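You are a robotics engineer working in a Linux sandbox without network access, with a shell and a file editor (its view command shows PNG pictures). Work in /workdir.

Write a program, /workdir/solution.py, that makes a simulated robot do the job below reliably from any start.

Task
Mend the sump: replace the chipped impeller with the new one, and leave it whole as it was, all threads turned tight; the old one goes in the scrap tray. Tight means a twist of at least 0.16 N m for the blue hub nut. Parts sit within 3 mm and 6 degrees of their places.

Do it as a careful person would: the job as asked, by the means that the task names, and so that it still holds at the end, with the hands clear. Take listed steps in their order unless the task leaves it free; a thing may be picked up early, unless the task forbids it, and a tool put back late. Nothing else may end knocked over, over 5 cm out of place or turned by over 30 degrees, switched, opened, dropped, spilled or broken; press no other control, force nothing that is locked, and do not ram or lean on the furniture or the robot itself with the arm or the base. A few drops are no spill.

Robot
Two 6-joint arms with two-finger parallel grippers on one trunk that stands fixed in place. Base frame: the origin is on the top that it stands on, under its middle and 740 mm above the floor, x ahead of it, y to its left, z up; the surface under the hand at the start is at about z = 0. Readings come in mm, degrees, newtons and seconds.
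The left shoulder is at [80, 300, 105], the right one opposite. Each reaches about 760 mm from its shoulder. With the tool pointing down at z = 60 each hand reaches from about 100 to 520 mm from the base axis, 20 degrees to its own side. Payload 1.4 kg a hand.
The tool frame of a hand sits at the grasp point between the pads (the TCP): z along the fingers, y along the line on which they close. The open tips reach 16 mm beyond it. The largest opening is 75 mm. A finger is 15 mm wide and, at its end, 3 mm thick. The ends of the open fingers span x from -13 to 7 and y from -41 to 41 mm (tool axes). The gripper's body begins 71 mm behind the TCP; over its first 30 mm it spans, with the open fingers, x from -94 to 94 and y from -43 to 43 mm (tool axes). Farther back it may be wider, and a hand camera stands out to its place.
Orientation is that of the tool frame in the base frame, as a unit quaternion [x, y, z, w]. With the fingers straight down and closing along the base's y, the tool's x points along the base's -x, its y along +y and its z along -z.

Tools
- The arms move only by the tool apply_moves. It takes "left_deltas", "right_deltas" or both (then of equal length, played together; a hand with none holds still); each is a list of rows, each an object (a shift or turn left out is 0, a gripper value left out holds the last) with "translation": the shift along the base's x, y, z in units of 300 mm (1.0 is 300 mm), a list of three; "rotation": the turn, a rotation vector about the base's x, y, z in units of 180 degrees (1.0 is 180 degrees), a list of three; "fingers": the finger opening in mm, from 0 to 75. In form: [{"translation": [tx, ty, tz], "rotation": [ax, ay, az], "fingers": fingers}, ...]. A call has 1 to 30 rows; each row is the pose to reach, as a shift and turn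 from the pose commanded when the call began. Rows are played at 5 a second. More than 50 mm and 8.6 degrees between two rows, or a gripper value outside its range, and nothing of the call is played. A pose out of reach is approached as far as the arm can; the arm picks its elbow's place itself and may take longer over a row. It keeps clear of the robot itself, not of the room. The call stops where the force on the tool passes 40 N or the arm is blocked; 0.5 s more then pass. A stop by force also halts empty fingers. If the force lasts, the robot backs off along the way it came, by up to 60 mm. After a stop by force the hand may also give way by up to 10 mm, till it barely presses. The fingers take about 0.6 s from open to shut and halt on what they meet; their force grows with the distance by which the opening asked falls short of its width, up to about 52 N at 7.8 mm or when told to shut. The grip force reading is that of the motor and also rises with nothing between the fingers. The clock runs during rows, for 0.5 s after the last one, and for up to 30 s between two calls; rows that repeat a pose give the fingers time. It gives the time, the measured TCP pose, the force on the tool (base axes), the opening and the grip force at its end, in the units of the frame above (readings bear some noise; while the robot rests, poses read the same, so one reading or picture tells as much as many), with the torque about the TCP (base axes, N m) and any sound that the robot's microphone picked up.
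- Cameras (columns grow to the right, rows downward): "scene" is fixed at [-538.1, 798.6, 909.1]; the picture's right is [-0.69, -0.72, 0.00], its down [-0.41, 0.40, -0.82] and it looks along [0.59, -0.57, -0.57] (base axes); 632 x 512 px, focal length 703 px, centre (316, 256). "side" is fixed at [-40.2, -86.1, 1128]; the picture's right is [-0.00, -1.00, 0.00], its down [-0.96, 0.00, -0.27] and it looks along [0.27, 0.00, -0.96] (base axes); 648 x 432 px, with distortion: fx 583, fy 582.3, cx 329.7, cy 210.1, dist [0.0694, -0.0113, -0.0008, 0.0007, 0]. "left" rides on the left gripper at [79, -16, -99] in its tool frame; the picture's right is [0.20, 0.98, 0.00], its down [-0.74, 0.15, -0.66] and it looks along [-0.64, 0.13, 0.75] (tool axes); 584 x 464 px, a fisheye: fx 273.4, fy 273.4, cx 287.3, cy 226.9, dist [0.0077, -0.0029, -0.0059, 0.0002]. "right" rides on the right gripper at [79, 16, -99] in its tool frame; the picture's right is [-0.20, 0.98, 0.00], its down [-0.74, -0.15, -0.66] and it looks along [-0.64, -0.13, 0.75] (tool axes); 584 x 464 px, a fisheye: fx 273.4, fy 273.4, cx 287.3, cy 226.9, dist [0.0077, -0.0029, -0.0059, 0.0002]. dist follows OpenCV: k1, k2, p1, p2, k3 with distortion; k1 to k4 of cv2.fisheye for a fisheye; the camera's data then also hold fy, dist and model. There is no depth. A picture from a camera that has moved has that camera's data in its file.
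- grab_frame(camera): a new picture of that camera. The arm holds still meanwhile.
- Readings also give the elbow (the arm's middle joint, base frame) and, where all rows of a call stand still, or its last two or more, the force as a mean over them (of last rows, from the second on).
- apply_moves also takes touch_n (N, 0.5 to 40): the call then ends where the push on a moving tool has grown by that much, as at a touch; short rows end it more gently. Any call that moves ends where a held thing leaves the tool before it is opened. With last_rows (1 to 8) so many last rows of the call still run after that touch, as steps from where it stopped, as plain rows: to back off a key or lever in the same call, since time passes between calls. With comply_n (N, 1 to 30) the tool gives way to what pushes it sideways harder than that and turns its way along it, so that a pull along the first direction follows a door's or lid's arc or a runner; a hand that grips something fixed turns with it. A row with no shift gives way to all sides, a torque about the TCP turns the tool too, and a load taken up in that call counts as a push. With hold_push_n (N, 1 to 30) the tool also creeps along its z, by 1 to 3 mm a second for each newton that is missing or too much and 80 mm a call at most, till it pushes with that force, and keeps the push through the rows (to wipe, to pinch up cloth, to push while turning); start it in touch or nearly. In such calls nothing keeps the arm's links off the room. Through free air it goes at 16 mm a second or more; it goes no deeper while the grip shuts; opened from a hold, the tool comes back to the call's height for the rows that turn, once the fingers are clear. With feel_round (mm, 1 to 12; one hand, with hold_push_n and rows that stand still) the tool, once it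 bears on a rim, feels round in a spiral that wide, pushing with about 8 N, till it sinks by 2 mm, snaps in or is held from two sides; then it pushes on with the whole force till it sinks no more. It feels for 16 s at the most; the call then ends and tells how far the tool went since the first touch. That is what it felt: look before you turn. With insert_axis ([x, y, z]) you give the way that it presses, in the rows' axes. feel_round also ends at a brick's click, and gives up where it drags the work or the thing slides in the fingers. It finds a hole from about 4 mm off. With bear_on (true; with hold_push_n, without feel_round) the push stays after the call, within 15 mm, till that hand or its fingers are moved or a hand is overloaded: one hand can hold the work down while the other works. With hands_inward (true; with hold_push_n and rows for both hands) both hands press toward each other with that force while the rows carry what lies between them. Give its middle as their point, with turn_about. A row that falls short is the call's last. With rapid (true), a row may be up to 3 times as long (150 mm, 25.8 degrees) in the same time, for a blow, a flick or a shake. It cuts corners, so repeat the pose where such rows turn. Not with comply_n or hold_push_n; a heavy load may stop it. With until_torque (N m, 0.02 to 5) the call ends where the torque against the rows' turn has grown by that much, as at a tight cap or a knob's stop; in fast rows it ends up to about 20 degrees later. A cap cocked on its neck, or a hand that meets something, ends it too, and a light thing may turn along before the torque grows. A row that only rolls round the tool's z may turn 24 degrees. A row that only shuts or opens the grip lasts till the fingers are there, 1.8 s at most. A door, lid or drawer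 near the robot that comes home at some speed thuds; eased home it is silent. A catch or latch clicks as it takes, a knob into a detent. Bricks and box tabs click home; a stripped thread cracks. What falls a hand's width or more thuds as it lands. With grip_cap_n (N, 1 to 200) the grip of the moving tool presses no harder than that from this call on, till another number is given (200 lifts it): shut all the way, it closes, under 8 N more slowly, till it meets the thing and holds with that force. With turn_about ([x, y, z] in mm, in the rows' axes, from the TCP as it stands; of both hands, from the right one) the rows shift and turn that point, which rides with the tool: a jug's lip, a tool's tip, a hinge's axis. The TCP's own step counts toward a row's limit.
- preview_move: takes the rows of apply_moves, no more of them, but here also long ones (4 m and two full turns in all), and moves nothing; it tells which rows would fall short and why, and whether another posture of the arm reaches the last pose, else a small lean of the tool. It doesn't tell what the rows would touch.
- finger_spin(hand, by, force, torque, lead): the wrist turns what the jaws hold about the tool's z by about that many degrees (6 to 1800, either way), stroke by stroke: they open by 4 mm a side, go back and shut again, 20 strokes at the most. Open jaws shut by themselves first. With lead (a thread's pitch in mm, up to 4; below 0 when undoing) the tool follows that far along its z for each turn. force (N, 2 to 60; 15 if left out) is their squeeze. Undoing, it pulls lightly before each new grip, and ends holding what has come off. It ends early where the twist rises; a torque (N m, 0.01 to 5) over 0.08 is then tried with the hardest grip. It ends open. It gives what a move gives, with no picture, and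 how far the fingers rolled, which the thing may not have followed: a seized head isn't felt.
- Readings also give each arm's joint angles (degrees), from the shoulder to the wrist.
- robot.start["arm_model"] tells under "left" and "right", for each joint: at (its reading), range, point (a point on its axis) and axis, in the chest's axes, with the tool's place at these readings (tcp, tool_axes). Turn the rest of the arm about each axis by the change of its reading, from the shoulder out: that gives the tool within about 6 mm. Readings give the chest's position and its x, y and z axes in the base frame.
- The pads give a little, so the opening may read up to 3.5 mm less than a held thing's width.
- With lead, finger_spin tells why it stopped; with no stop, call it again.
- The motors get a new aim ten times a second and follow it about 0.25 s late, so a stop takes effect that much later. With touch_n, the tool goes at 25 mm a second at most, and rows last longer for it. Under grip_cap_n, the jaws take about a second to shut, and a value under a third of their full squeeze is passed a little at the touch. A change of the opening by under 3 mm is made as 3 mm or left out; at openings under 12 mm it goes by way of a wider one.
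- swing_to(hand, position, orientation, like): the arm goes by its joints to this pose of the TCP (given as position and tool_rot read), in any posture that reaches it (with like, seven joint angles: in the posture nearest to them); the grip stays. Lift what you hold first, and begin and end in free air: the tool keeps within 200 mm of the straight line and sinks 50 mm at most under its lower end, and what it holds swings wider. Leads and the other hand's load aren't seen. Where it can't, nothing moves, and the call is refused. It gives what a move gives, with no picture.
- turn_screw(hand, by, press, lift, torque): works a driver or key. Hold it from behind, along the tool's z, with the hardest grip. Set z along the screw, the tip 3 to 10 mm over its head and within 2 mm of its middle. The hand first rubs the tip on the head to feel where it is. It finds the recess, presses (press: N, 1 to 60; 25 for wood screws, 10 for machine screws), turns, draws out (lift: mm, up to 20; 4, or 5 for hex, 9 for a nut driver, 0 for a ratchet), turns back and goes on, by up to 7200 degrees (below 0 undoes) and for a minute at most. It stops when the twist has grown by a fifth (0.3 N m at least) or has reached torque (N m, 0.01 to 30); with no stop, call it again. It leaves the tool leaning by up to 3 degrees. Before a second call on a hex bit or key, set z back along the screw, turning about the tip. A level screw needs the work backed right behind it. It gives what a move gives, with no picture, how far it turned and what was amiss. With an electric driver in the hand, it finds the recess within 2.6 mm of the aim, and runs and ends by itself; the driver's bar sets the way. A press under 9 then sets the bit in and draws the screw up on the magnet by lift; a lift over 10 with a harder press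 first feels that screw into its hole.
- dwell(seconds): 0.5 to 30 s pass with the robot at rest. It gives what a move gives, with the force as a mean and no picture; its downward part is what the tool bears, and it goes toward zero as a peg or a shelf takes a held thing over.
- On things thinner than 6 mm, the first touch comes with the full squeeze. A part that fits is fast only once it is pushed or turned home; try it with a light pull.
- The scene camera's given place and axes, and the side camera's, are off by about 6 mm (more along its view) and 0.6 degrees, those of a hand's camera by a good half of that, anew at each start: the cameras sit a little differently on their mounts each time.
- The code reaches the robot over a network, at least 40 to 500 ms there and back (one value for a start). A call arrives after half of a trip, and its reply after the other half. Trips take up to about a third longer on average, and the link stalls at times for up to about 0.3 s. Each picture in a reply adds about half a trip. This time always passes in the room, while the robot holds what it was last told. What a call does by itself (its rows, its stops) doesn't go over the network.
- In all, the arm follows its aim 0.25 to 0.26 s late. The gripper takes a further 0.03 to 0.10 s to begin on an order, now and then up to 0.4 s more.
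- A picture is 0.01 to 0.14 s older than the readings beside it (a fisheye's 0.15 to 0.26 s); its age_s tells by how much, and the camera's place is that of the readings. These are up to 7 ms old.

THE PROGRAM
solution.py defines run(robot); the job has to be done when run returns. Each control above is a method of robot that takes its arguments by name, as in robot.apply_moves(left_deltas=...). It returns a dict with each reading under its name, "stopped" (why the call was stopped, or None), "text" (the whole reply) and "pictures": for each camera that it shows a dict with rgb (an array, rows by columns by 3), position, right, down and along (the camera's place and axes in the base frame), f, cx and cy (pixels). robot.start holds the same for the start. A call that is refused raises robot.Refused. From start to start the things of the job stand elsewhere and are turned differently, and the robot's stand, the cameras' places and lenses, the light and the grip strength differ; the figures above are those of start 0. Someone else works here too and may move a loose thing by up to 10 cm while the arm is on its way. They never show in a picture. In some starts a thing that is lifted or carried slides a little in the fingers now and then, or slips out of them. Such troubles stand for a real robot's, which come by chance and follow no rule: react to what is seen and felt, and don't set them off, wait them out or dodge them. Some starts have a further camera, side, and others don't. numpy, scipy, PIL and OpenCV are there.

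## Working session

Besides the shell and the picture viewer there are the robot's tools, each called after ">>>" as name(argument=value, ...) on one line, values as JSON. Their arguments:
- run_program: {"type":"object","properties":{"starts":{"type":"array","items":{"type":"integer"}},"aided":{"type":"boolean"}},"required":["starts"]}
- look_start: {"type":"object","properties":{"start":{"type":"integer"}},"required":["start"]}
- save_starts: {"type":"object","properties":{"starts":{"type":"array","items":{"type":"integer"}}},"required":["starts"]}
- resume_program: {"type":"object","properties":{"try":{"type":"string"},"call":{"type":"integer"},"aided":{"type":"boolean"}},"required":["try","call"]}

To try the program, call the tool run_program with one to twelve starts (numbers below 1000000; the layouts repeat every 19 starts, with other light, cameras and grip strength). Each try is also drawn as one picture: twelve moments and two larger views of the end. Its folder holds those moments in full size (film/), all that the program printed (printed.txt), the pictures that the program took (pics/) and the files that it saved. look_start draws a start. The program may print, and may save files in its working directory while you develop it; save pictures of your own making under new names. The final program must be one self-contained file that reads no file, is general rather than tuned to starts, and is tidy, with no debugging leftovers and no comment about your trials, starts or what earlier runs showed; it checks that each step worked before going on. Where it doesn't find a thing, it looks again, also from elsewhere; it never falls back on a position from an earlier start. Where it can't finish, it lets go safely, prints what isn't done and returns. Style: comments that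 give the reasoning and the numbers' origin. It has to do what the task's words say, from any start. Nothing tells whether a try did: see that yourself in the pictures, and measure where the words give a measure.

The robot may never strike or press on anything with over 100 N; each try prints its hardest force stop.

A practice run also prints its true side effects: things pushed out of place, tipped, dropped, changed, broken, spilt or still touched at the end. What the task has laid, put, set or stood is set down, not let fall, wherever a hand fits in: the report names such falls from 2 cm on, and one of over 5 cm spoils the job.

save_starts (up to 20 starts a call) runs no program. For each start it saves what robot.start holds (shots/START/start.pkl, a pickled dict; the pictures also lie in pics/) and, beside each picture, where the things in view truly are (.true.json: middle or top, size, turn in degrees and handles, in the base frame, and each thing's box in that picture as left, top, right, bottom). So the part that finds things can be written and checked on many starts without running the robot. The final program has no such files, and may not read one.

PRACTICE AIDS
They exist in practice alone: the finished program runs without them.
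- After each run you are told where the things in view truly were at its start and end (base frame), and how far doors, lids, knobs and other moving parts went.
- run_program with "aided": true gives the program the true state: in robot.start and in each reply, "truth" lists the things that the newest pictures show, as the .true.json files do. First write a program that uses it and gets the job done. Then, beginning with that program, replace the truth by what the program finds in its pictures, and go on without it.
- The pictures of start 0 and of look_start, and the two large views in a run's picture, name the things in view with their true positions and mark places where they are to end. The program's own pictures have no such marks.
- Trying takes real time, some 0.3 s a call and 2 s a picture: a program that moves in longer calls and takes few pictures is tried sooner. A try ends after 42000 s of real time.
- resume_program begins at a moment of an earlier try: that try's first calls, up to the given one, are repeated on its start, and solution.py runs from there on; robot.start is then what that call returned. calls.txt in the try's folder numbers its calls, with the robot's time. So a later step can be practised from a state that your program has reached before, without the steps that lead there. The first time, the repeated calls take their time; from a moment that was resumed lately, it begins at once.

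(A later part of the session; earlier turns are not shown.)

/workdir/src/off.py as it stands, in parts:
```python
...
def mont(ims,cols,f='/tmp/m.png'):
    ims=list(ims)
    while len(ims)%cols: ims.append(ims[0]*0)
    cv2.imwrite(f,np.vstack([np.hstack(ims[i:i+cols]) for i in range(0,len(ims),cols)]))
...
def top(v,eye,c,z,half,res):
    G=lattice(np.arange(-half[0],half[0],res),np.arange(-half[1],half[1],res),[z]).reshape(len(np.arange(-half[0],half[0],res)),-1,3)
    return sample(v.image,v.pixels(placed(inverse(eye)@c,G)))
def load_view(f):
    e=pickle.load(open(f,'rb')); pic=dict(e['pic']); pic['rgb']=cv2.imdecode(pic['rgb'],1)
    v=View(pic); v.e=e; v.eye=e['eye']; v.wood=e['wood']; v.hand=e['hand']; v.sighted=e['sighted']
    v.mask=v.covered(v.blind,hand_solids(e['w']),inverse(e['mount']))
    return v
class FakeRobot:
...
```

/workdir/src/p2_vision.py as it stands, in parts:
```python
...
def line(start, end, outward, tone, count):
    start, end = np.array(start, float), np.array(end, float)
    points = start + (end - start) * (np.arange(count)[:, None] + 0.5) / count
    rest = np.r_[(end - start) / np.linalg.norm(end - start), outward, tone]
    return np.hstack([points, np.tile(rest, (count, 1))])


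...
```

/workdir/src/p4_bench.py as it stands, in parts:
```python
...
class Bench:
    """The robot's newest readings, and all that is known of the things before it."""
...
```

View /tmp/m.png

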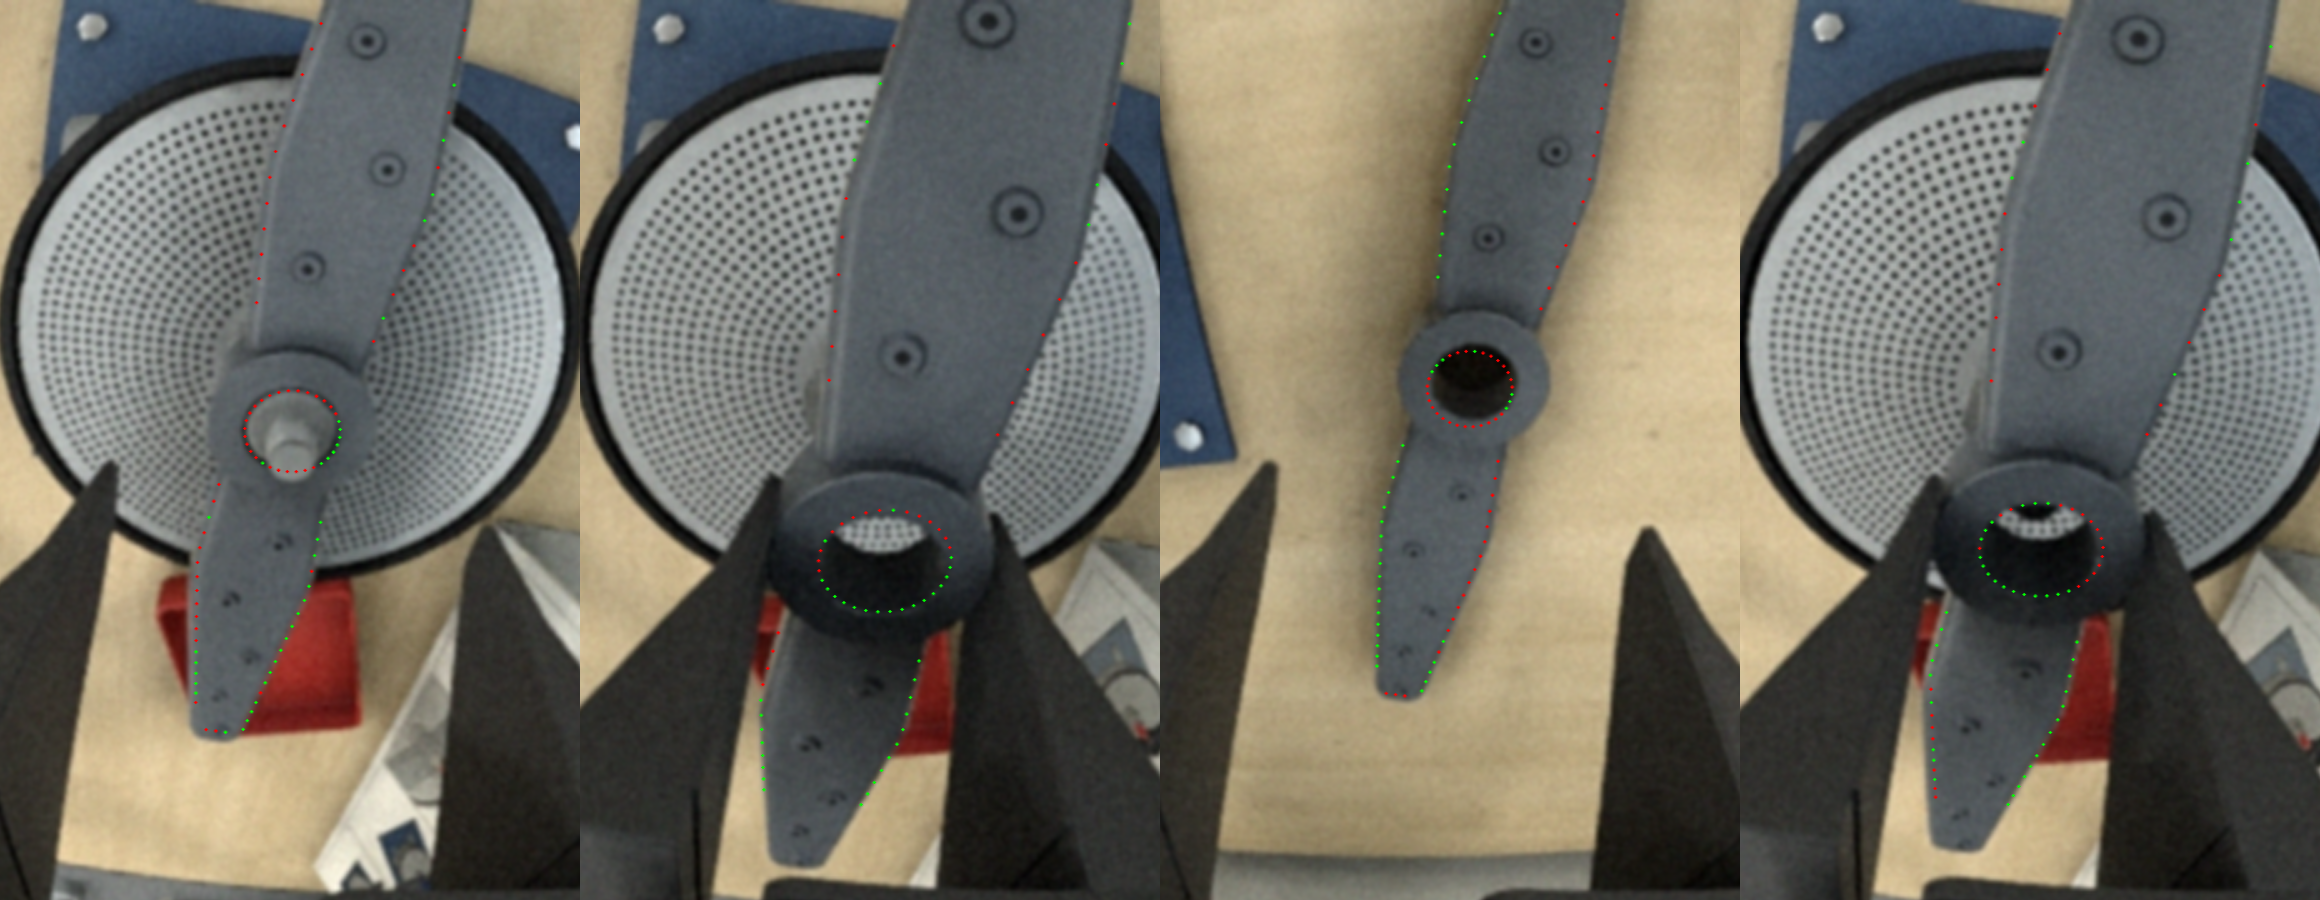

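```bash
cd /workdir; cat > /tmp/a.py <<'E'
exec(open('/workdir/src/off.py').read())
ims=[]
b=Bench(FakeRobot(0))
import json
for run in ('024_start0','024_start3','024_start10','024_start13'):
  for f in sorted(glob.glob(f'/workdir/runs/{run}/look_*.pkl'))[10:]:
    v=load_view(f); e=v.e
    if e['parts']['spray arm'][0]=='seated' and e['sighted'] and np.hypot(*v.eye[:2,3])<110 and not e['held'] and e['parts']['hub nut'][0]!='seated':
        eye=e['sighting'][1]@e['mount']; print(f,eye[:3,3],e['parts']['spray arm'][1][:3,3])
        t=top(v,eye,b.arm.seat,13,(160,30),1/6)
        t=np.ascontiguousarray(np.uint8(np.clip(t*2,0,255))[...,::-1].transpose(1,0,2))
        for x in range(-160,160,10): cv2.line(t,((x+160)*6,0),((x+160)*6,12 if x%50 else 25),(0,255,255),1)
        for y in range(-30,30,10): cv2.line(t,(0,(y+30)*6),(15,(y+30)*6),(0,255,255),1)
        ims.append(t)
mont(ims,1)
E
python3 /tmp/a.py
```

```text
/workdir/runs/024_start0/look_016.pkl [-19.27  85.79 257.35] [ 0.  0. 94.]
/workdir/runs/024_start3/look_016.pkl [-22.57  94.68 254.22] [ 0.  0. 94.]
/workdir/runs/024_start10/look_016.pkl [-16.32 -83.78 262.18] [ 0.  0. 94.]
/workdir/runs/024_start13/look_016.pkl [-19.15  94.69 251.48] [ 0.  0. 94.]
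```

View /tmp/m.png

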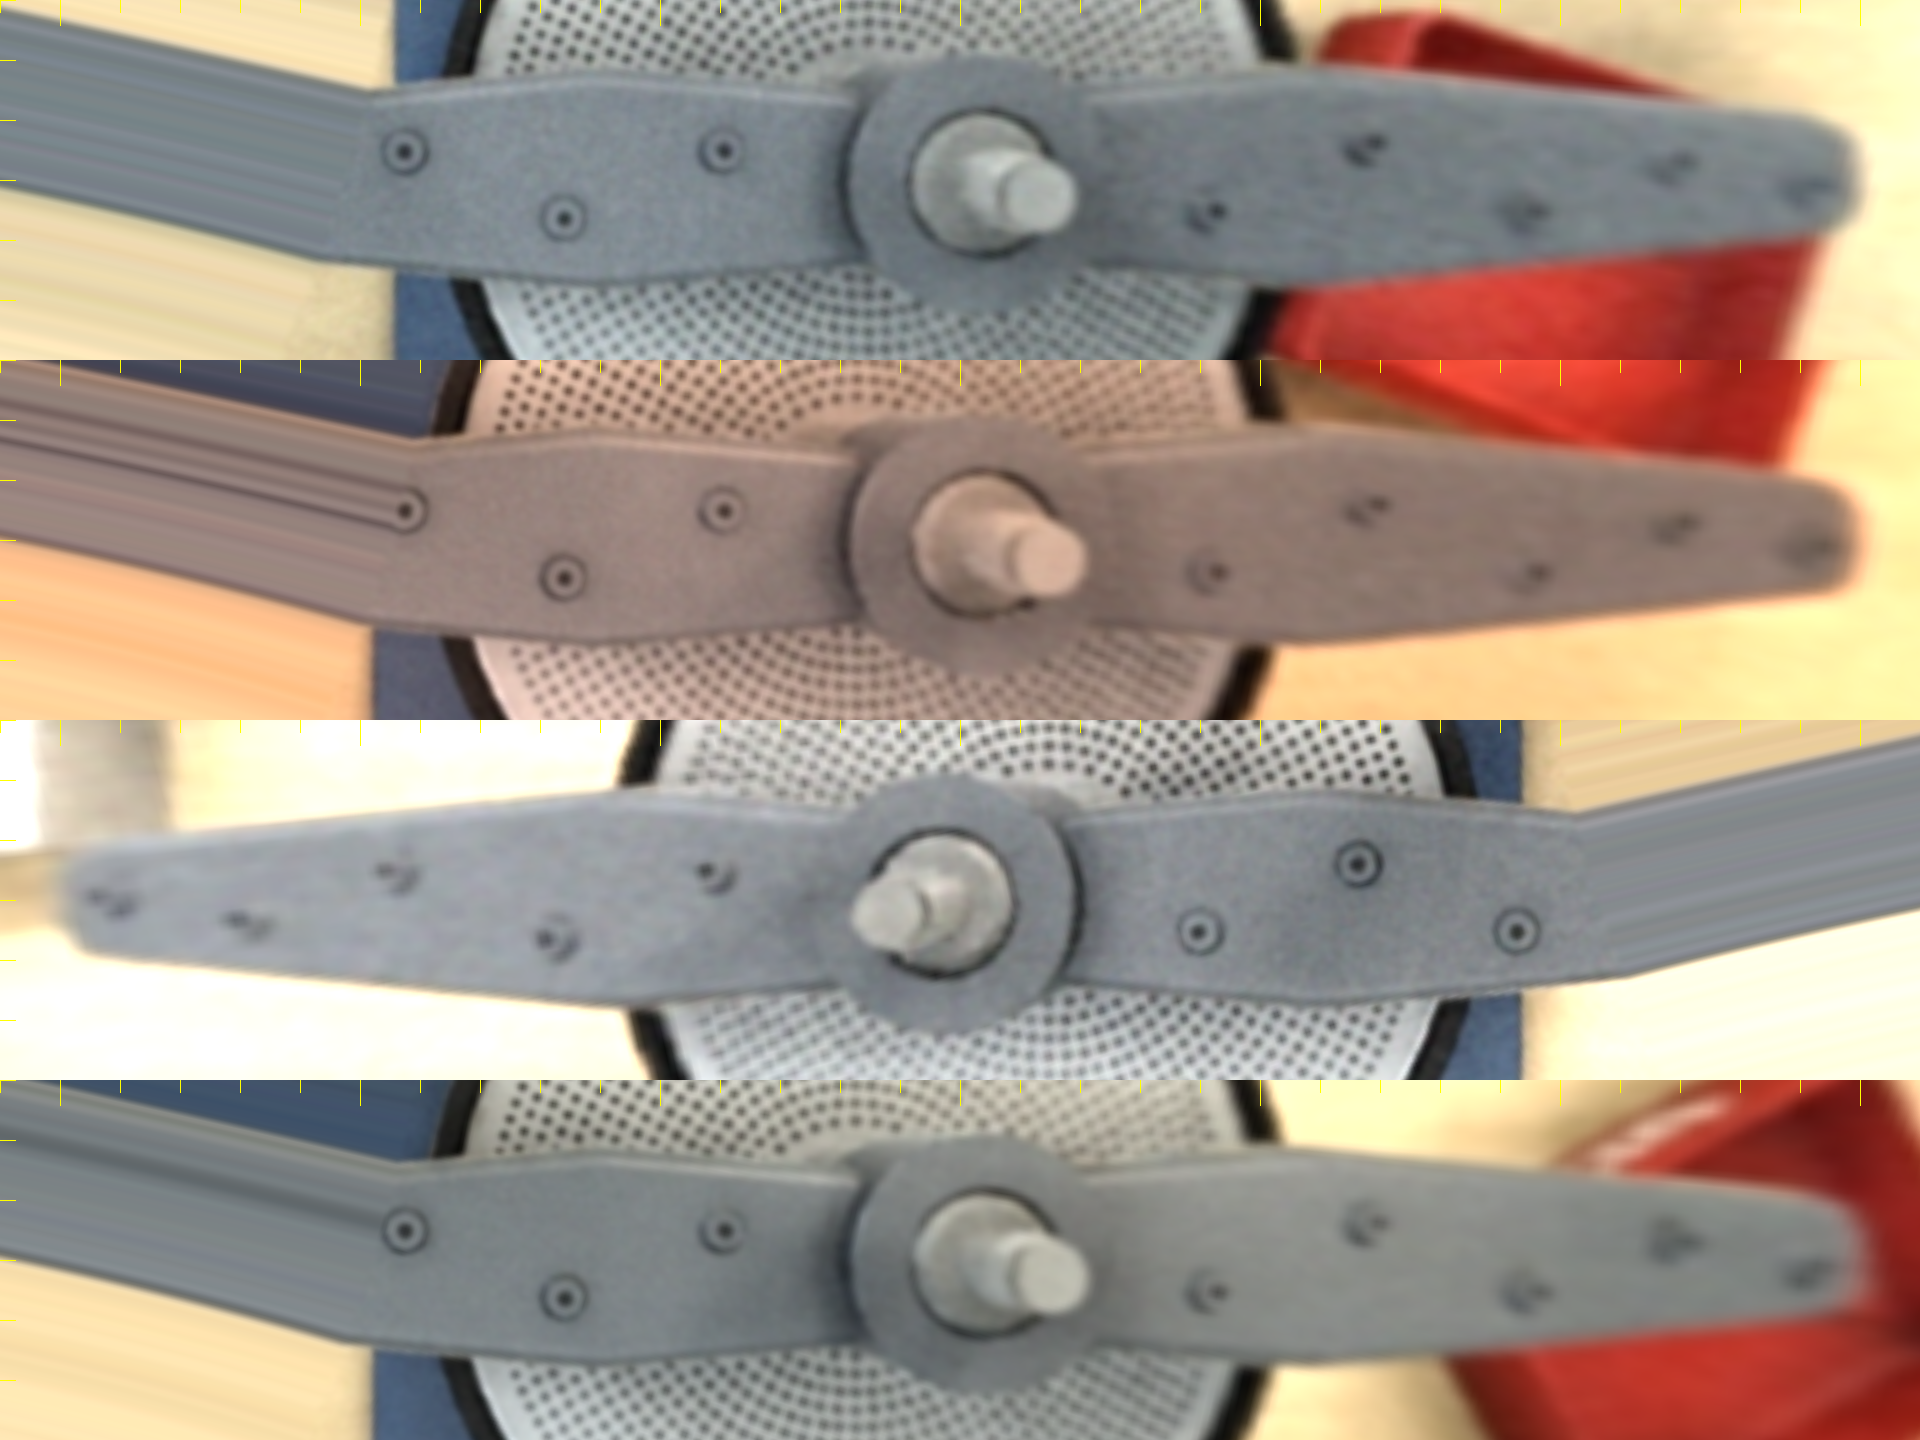

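```bash
cd /workdir; ls; ls runs | tail -30; wc -l src/*.py
```

```text
__pycache__
dev
pics
runs
shots
solution.py
src
start0
008_start0
009_start0
010_start0
011_start0
012_start0
013_start0
014_start0
015_start0
016_start0
017_start0
018_start0
019_start0
020_start0
021_start0
022_start13
022_start4
023_start0
023_start1
023_start10
023_start2
023_start3
023_start5
023_start6
023_start7
023_start8
023_start9
024_start0
024_start10
024_start13
024_start3
    9 src/d_plan.py
   78 src/dev.py
   43 src/off.py
  147 src/p1_geometry.py
  201 src/p2_vision.py
  148 src/p3_shapes.py
  187 src/p4_bench.py
  339 src/p5_hand.py
  106 src/p6_plan.py
  300 src/p7_job.py
 1558 total
```

```bash
cd /workdir; cat src/p1_geometry.py src/p2_vision.py
```

```text
"""Mend the sump: swap the chipped impeller for the new one and close the sump again.

The nut, the spray arm and the filter screen come off in turn and are set down on bare table, the
impellers are swapped, and the three parts go back.

The arms' readings are some millimetres and degrees off, while the parts fit within a millimetre.
The sump, though, is bolted down square to the robot and its shape is known, so it serves as the
calibration target: every picture that shows it tells where that hand truly is. Hence all places
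are given in the sump's frame: the base's axes, with the origin on the table under the sump's post.
Lengths are in mm, angles in degrees, forces in N, and poses are 4 x 4 matrices.
"""
import functools
from collections import namedtuple

import cv2
import numpy as np
from scipy.ndimage import minimum_filter1d
from scipy.spatial.transform import Rotation


class GiveUp(Exception):
    """The job cannot be finished; the text says why."""


class Mishap(Exception):
    """A step went wrong in a way that another try may mend."""


# ---------------------------------------------------------------------------------------------
# Geometry
# ---------------------------------------------------------------------------------------------

def spin(x=0.0, y=0.0, z=0.0):
    """The rotation matrix of a rotation vector."""
    return cv2.Rodrigues(np.radians([x, y, z]))[0]


def frame(place=(0, 0, 0), axes=np.eye(3)):
    pose = np.eye(4)
    pose[:3, :3], pose[:3, 3] = axes, place
    return pose


def inverse(pose):
    return frame(-pose[:3, 3] @ pose[:3, :3], pose[:3, :3].T)


def placed(pose, points):
    return points @ pose[:3, :3].T + pose[:3, 3]


def raised(pose, height):
    return frame((0, 0, height)) @ pose


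def step(old, new):
    """The shift and the rotation vector, as six numbers, that lead from one pose to another."""
    turn = Rotation.from_matrix(new[:3, :3] @ old[:3, :3].T).as_rotvec()
    return np.r_[new[:3, 3] - old[:3, 3], np.degrees(turn)]


def stepped(pose, by, pivot=None):
    """The pose after such a step; it turns about the pivot, else about its own origin."""
    pivot = pose[:3, 3] if pivot is None else pivot
    turn = spin(*by[3:])
    return frame(pivot + by[:3] - turn @ pivot, turn) @ pose


def wrapped(angle):
    return (angle + 180) % 360 - 180


def yaw_of(pose):
    """The turn about the vertical, read off the y axis, which a hand's tilt leaves level."""
    return np.degrees(np.arctan2(-pose[0, 1], pose[1, 1]))


def slant_of(pose):
    """How far a part's axis is from upright."""
    return np.degrees(np.arccos(np.clip(pose[2, 2], -1, 1)))


def upright(place, yaw=0.0):
    return frame(place, spin(z=yaw))


def pointing(place, yaw, tilt=0.0):
    """A tool pose with the fingers down, tilted about their closing line away from the camera."""
    return frame(place, spin(z=yaw) @ spin(y=180 - tilt))


def heading(angles):
    """Level unit vectors."""
    angles = np.radians(angles)
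    return np.stack([np.cos(angles), np.sin(angles), 0 * angles], -1)


def lattice(*ranges):
    return np.stack(np.meshgrid(*ranges, indexing='ij'), -1).reshape(-1, len(ranges))


class Chain:
    """The kinematics of one arm in the base frame, from the model that the robot gives."""

    MOVING = [0, 1, 3, 4, 5, 6]  # the third of the seven joints is a dummy

    def __init__(self, start, name):
        model = start['arm_model'][name]
        chest = frame(start['chest position'], np.array(start['chest axes']).T)
        self.home = np.array(model['at'])[self.MOVING]
        self.limits = np.array(model['range'])[self.MOVING]
        self.points = placed(chest, np.array(model['point'])[self.MOVING])
        self.axes = np.array(model['axis'])[self.MOVING] @ chest[:3, :3].T
        self.axes /= np.linalg.norm(self.axes, axis=1, keepdims=True)
        u, _, v = np.linalg.svd(np.array(model['tool_axes']).T)
        self.tool = chest @ frame(model['tcp'], u @ v)

    def forward(self, joints):
        """The tool's pose, and its step for each degree of each joint."""
        turn, shift, axes, points = np.eye(3), np.zeros(3), [], []
        for axis, point, angle in zip(self.axes, self.points, joints - self.home):
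            axes.append(turn @ axis)
            points.append(turn @ point + shift)
            turn = turn @ spin(*(axis * angle))
            shift = points[-1] - turn @ point
        pose = frame(shift, turn) @ self.tool
        sweep = np.radians(np.cross(axes, pose[:3, 3] - np.array(points)))
        return pose, np.hstack([sweep, axes]).T

    def backward(self, pose):
        """The joint angles for a pose with the elbow up, or None if there are none."""
        x, y = pose[:2, 3] - self.points[0, :2]
        bearing = np.degrees(np.arctan2(y, x))
        joints = self.home.copy()
        joints[0] = bearing * self.axes[0, 2]
        joints[5] = wrapped(yaw_of(pose) - bearing) * np.sign(self.axes[5, 2])
        scale = np.repeat([1, 4], 3)  # a degree counts as much as 4 mm
        for _ in range(25):
            here, slope = self.forward(joints)
            error, slope = step(here, pose) * scale, slope * scale[:, None]
            if np.abs(error).max() < 0.02:
                return joints
            change = np.linalg.solve(slope.T @ slope + 0.01 * np.eye(6), slope.T @ error)
            joints = joints + change * min(1, 25 / np.abs(change).max())
        return None


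# ---------------------------------------------------------------------------------------------
# Seeing: known shapes are laid over the edges in a hand camera's picture
# ---------------------------------------------------------------------------------------------
# A shape is a function that takes the eye's place in the thing's own frame and gives its layers,
# from the top down. A layer is (edges, solids). Each row of edges holds a point, its tangent, its
# outward direction and the mix of red, green and blue that rises outward across it. Solids are
# convex clouds of points, which hide the layers under them.

DARK = np.array([1, 1, 1]) / 3  # the tones of things, by what sets them off from their ground
BRIGHT = -DARK
BLUE = np.array([1, 0, -1])
BROWN = -BLUE
WHITE = np.array([0, 0, -1])  # white and light grey differ most from wood in their blue
SLATE = np.array([1, 0, 0])  # dark grey differs most from wood in its red
RED = np.array([0, 1, 0])  # and red in its green
NO_EDGES = np.zeros((0, 12))


def line(start, end, outward, tone, count):
    start, end = np.array(start, float), np.array(end, float)
    points = start + (end - start) * (np.arange(count)[:, None] + 0.5) / count
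    rest = np.r_[(end - start) / np.linalg.norm(end - start), outward, tone]
    return np.hstack([points, np.tile(rest, (count, 1))])


def arc(radius, z, tone, count, centre=(0, 0), first=0, last=360):
    angles = first + (last - first) * (np.arange(count) + 0.5) / count
    return np.hstack([heading(angles) * radius + [*centre, z], heading(angles + 90),
                      heading(angles), np.tile(tone, (count, 1))])


def drum(radius, low, high, tone, count, eye, centre=(0, 0)):
    """The outline of an upright cylinder: the far half of its top, the near half of its foot."""
    x, y = eye[:2] - centre
    near = np.degrees(np.arctan2(y, x))
    half = np.degrees(np.arccos(min(radius / np.hypot(x, y), 1)))
    edges = [arc(radius, high, tone, count // 2, centre, near + half, near + 360 - half),
             arc(radius, low, tone, count // 2, centre, near - half, near + half)]
    for side in heading(np.array([near - half, near + half])):
        edges.append(line(side * radius + [*centre, low], side * radius + [*centre, high],
                          side, tone, 1 + int(count * (high - low) / (9 * radius))))
    return np.vstack(edges)


def rings(*sizes, centre=(0, 0)):
    """A round solid from (radius, height) pairs."""
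    return np.vstack([heading(np.arange(0, 360, 15)) * r + [*centre, z] for r, z in sizes])


def sample(image, pixels):
    pixels = np.float32(pixels)
    return cv2.remap(image, pixels[..., 0], pixels[..., 1], cv2.INTER_LINEAR,
                     borderMode=cv2.BORDER_REPLICATE)


class View:
    """A picture from a hand's fisheye camera. Points are given in the camera's own frame."""

    def __init__(self, picture):
        self.image = cv2.GaussianBlur(np.float32(picture['rgb']), (0, 0), 0.7)
        self.focal = np.array([picture['f'], picture.get('fy', picture['f'])])
        self.middle = np.array([picture['cx'], picture['cy']])
        self.bend = np.r_[picture['dist'][3::-1], 1]
        # The lens's image circle ends a little beyond the picture's sides; outside it is black.
        rows, columns = np.indices(self.image.shape[:2])
        outside = np.hypot(columns - self.middle[0], rows - self.middle[1]) > 0.49 * columns.shape[1]
        self.blind = np.uint8(outside)
        self.blind[:4] = self.blind[-4:] = 1

    def compare_with(self, wood):
        """Gives each pixel's warmth, tint and light, as logarithms, against the table's wood.

        The cameras' colour casts differ, so colours mean something only beside the wood's. Its
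        own warmth drifts by 0.1 with the light's sheen, so that is taken from the wood nearby.
        """
        red, green, blue = np.moveaxis(np.log((self.image + 4) / np.float32(wood)), -1, 0)
        warmth, tint, light = (cv2.GaussianBlur(shade, (0, 0), 1) for shade in (
            red - blue, green - (red + blue) / 2, (red + green + blue) / 3))
        plain = (self.mask == 0) & (np.abs(tint) < 0.08) & (light > -0.7)
        drift = 0
        for _ in range(3):
            wooden = np.float32(plain & (warmth - drift > -0.07) & (warmth - drift < 0.2))
            total, share = (cv2.blur(cv2.blur(layer, (99, 99)), (99, 99))
                            for layer in (wooden * warmth, wooden))
            drift = total / (share + 0.01)
        self.shades = np.dstack([warmth - drift, tint, light])

    def pixels(self, points):
        off_axis = np.hypot(points[..., 0], points[..., 1]) + 1e-9
        angle = np.arctan2(off_axis, points[..., 2])
        reach = angle * np.polyval(self.bend, np.minimum(angle ** 2, 2)) / off_axis
        return points[..., :2] * reach[..., None] * self.focal + self.middle

    def covered(self, mask, solids, pose):
        """The mask with these solids drawn in, and a seam of 3 pixels for blur and error."""
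        mask = mask.copy()
        for solid in solids:
            hull = cv2.convexHull(np.int32(np.round(self.pixels(placed(pose, solid)))))
            cv2.fillConvexPoly(mask, hull, 1)
            cv2.polylines(mask, [hull], True, 1, 6)
        return mask

    def outline(self, shape, pose, mask):
        """The edges of a shape that are in sight: their points, pixels, normals and tones."""
        shown = []
        for edges, solids in shape(inverse(pose)[:3, 3]):
            if len(edges):
                pixels = self.pixels(placed(pose, edges[:, :3]))
                shown.append(edges[sample(mask, pixels[None])[0] == 0])
            mask = self.covered(mask, solids, pose)
        edges = np.vstack(shown)
        points = placed(pose, edges[:, :3])
        pixels = self.pixels(points)
        along, outward = (self.pixels(points + 0.2 * edges[:, k:k + 3] @ pose[:3, :3].T) - pixels
                          for k in (3, 6))
        normals = along[:, ::-1] * [1, -1]
        normals *= (np.sign((normals * outward).sum(1)) / (np.hypot(*along.T) + 1e-9))[:, None]
        return points, pixels, normals, edges[:, 9:]

    def edge_offsets(self, pixels, normals, tones, window):
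        """How far along its normal each edge truly lies, and its contrast over one pixel."""
        offsets = np.arange(-window - 1, window + 1.1, 0.5)
        track = pixels[:, None] + offsets[:, None] * normals[:, None]
        aside = normals[:, None, ::-1] * [1, -1]
        colours = sum(sample(self.image, track + k * aside) for k in (-1, 0, 1)) / 3
        profile = (colours * tones[:, None]).sum(2)
        rise = profile[:, 2:] - profile[:, :-2]
        before, peak, after = rise[:, :-2], rise[:, 1:-1], rise[:, 2:]
        contrast = peak / (colours[:, 2:-2].mean(2) + 8) * ((peak > before) & (peak >= after))
        # Among clear edges the nearest one wins, not the strongest.
        merit = np.minimum(contrast, 0.2) * np.exp(-0.5 * (offsets[2:-2] / window) ** 2)
        best = np.arange(len(merit)), merit.argmax(1)
        curve = np.minimum((before - 2 * peak + after)[best], -1e-6)
        return offsets[2:-2][best[1]] + 0.25 * (before - after)[best] / curve, contrast[best]


class Match:
    """Finds a thing's pose in a view. The eye (camera pose) and the thing share any one frame."""

    def __init__(self, view, eye, shape, pose, mask):
        self.view, self.eye, self.shape, self.pose, self.mask = view, eye, shape, pose, mask
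        self.share, self.count, self.weight = 0.0, 0, np.zeros((6, 6))

    @property
    def good(self):
        return self.share > 0.65 and self.count >= 20

    def outline(self):
        points, *rest = self.view.outline(self.shape, inverse(self.eye) @ self.pose, self.mask)
        return placed(self.eye, points), *rest

    def seek(self, steps, pivot, span):
        """Takes that one of the steps after which the edges, span pixels wide, show best."""
        points, _, normals, tones = self.outline()
        if len(points) < 8:
            return self
        thinned = slice(None, None, 1 + len(points) // 150)
        points, normals, tones = points[thinned], normals[thinned], tones[thinned]
        steps = np.pad(steps, ((0, 0), (0, 6 - steps.shape[1])))[:, None]
        tried = points + steps[..., :3] + np.cross(np.radians(steps[..., 3:]), points - pivot)
        pixels = self.view.pixels(placed(inverse(self.eye), tried))
        inner, outer = (sample(self.view.image, pixels + k * span * normals) for k in (-1, 1))
        contrast = ((outer - inner) * tones).sum(2) / ((outer + inner).mean(2) / 2 + 8)
        merit = (np.clip(contrast, -0.3, 0.5) * (sample(self.mask, pixels) == 0)).sum(1)
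        self.pose = stepped(self.pose, steps[merit.argmax(), 0], pivot)
        return self

    def fit(self, spread, pivot, windows=(5, 3, 2, 2)):
        """Pulls the outline onto the edges, within ever narrower windows of pixels.

        spread tells how far each of a step's six numbers may be off beforehand. Afterwards count
        edge points, that share of those in sight, lie within a pixel of an edge, and weight is
        the inverse covariance that the picture alone gives for a step about the pivot.
        """
        first, total, prior = self.pose, np.zeros(6), np.diag(1.0 / np.square(spread))
        for window in windows:
            points, pixels, normals, tones = self.outline()
            if len(points) < 8:
                self.share, self.count = 0.0, 0
                break
            offsets, contrast = self.view.edge_offsets(pixels, normals, tones, window)
            clear = contrast > 0.035
            nudged = self.view.pixels(placed(inverse(self.eye), points + 0.1 * np.eye(3)[:, None]))
            slope = ((nudged - pixels) * normals).sum(2).T / 0.1
            slope = np.hstack([slope, np.radians(np.cross(points - pivot - total[:3], slope))])
            change = np.zeros(6)
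            for tolerance in np.array([0.6, 0.35, 0.25, 0.25]) * window:
                # An edge is good to a quarter of a pixel, but neighbours err alike: all the
                # points together count as no more than 40.
                trust = clear / (1 + ((offsets - slope @ change) / tolerance) ** 2) ** 2
                trust *= min(1, 40 / max(clear.sum(), 1)) / 0.25 ** 2
                self.weight = slope.T @ (slope * trust[:, None])
                change = np.linalg.solve(self.weight + prior,
                                         slope.T @ (trust * offsets) - prior @ total)
            total += change
            self.pose = stepped(first, total, pivot)
            agrees = clear & (np.abs(offsets - slope @ change) < 1)
            self.share, self.count = agrees.mean(), agrees.sum()
        return self
```

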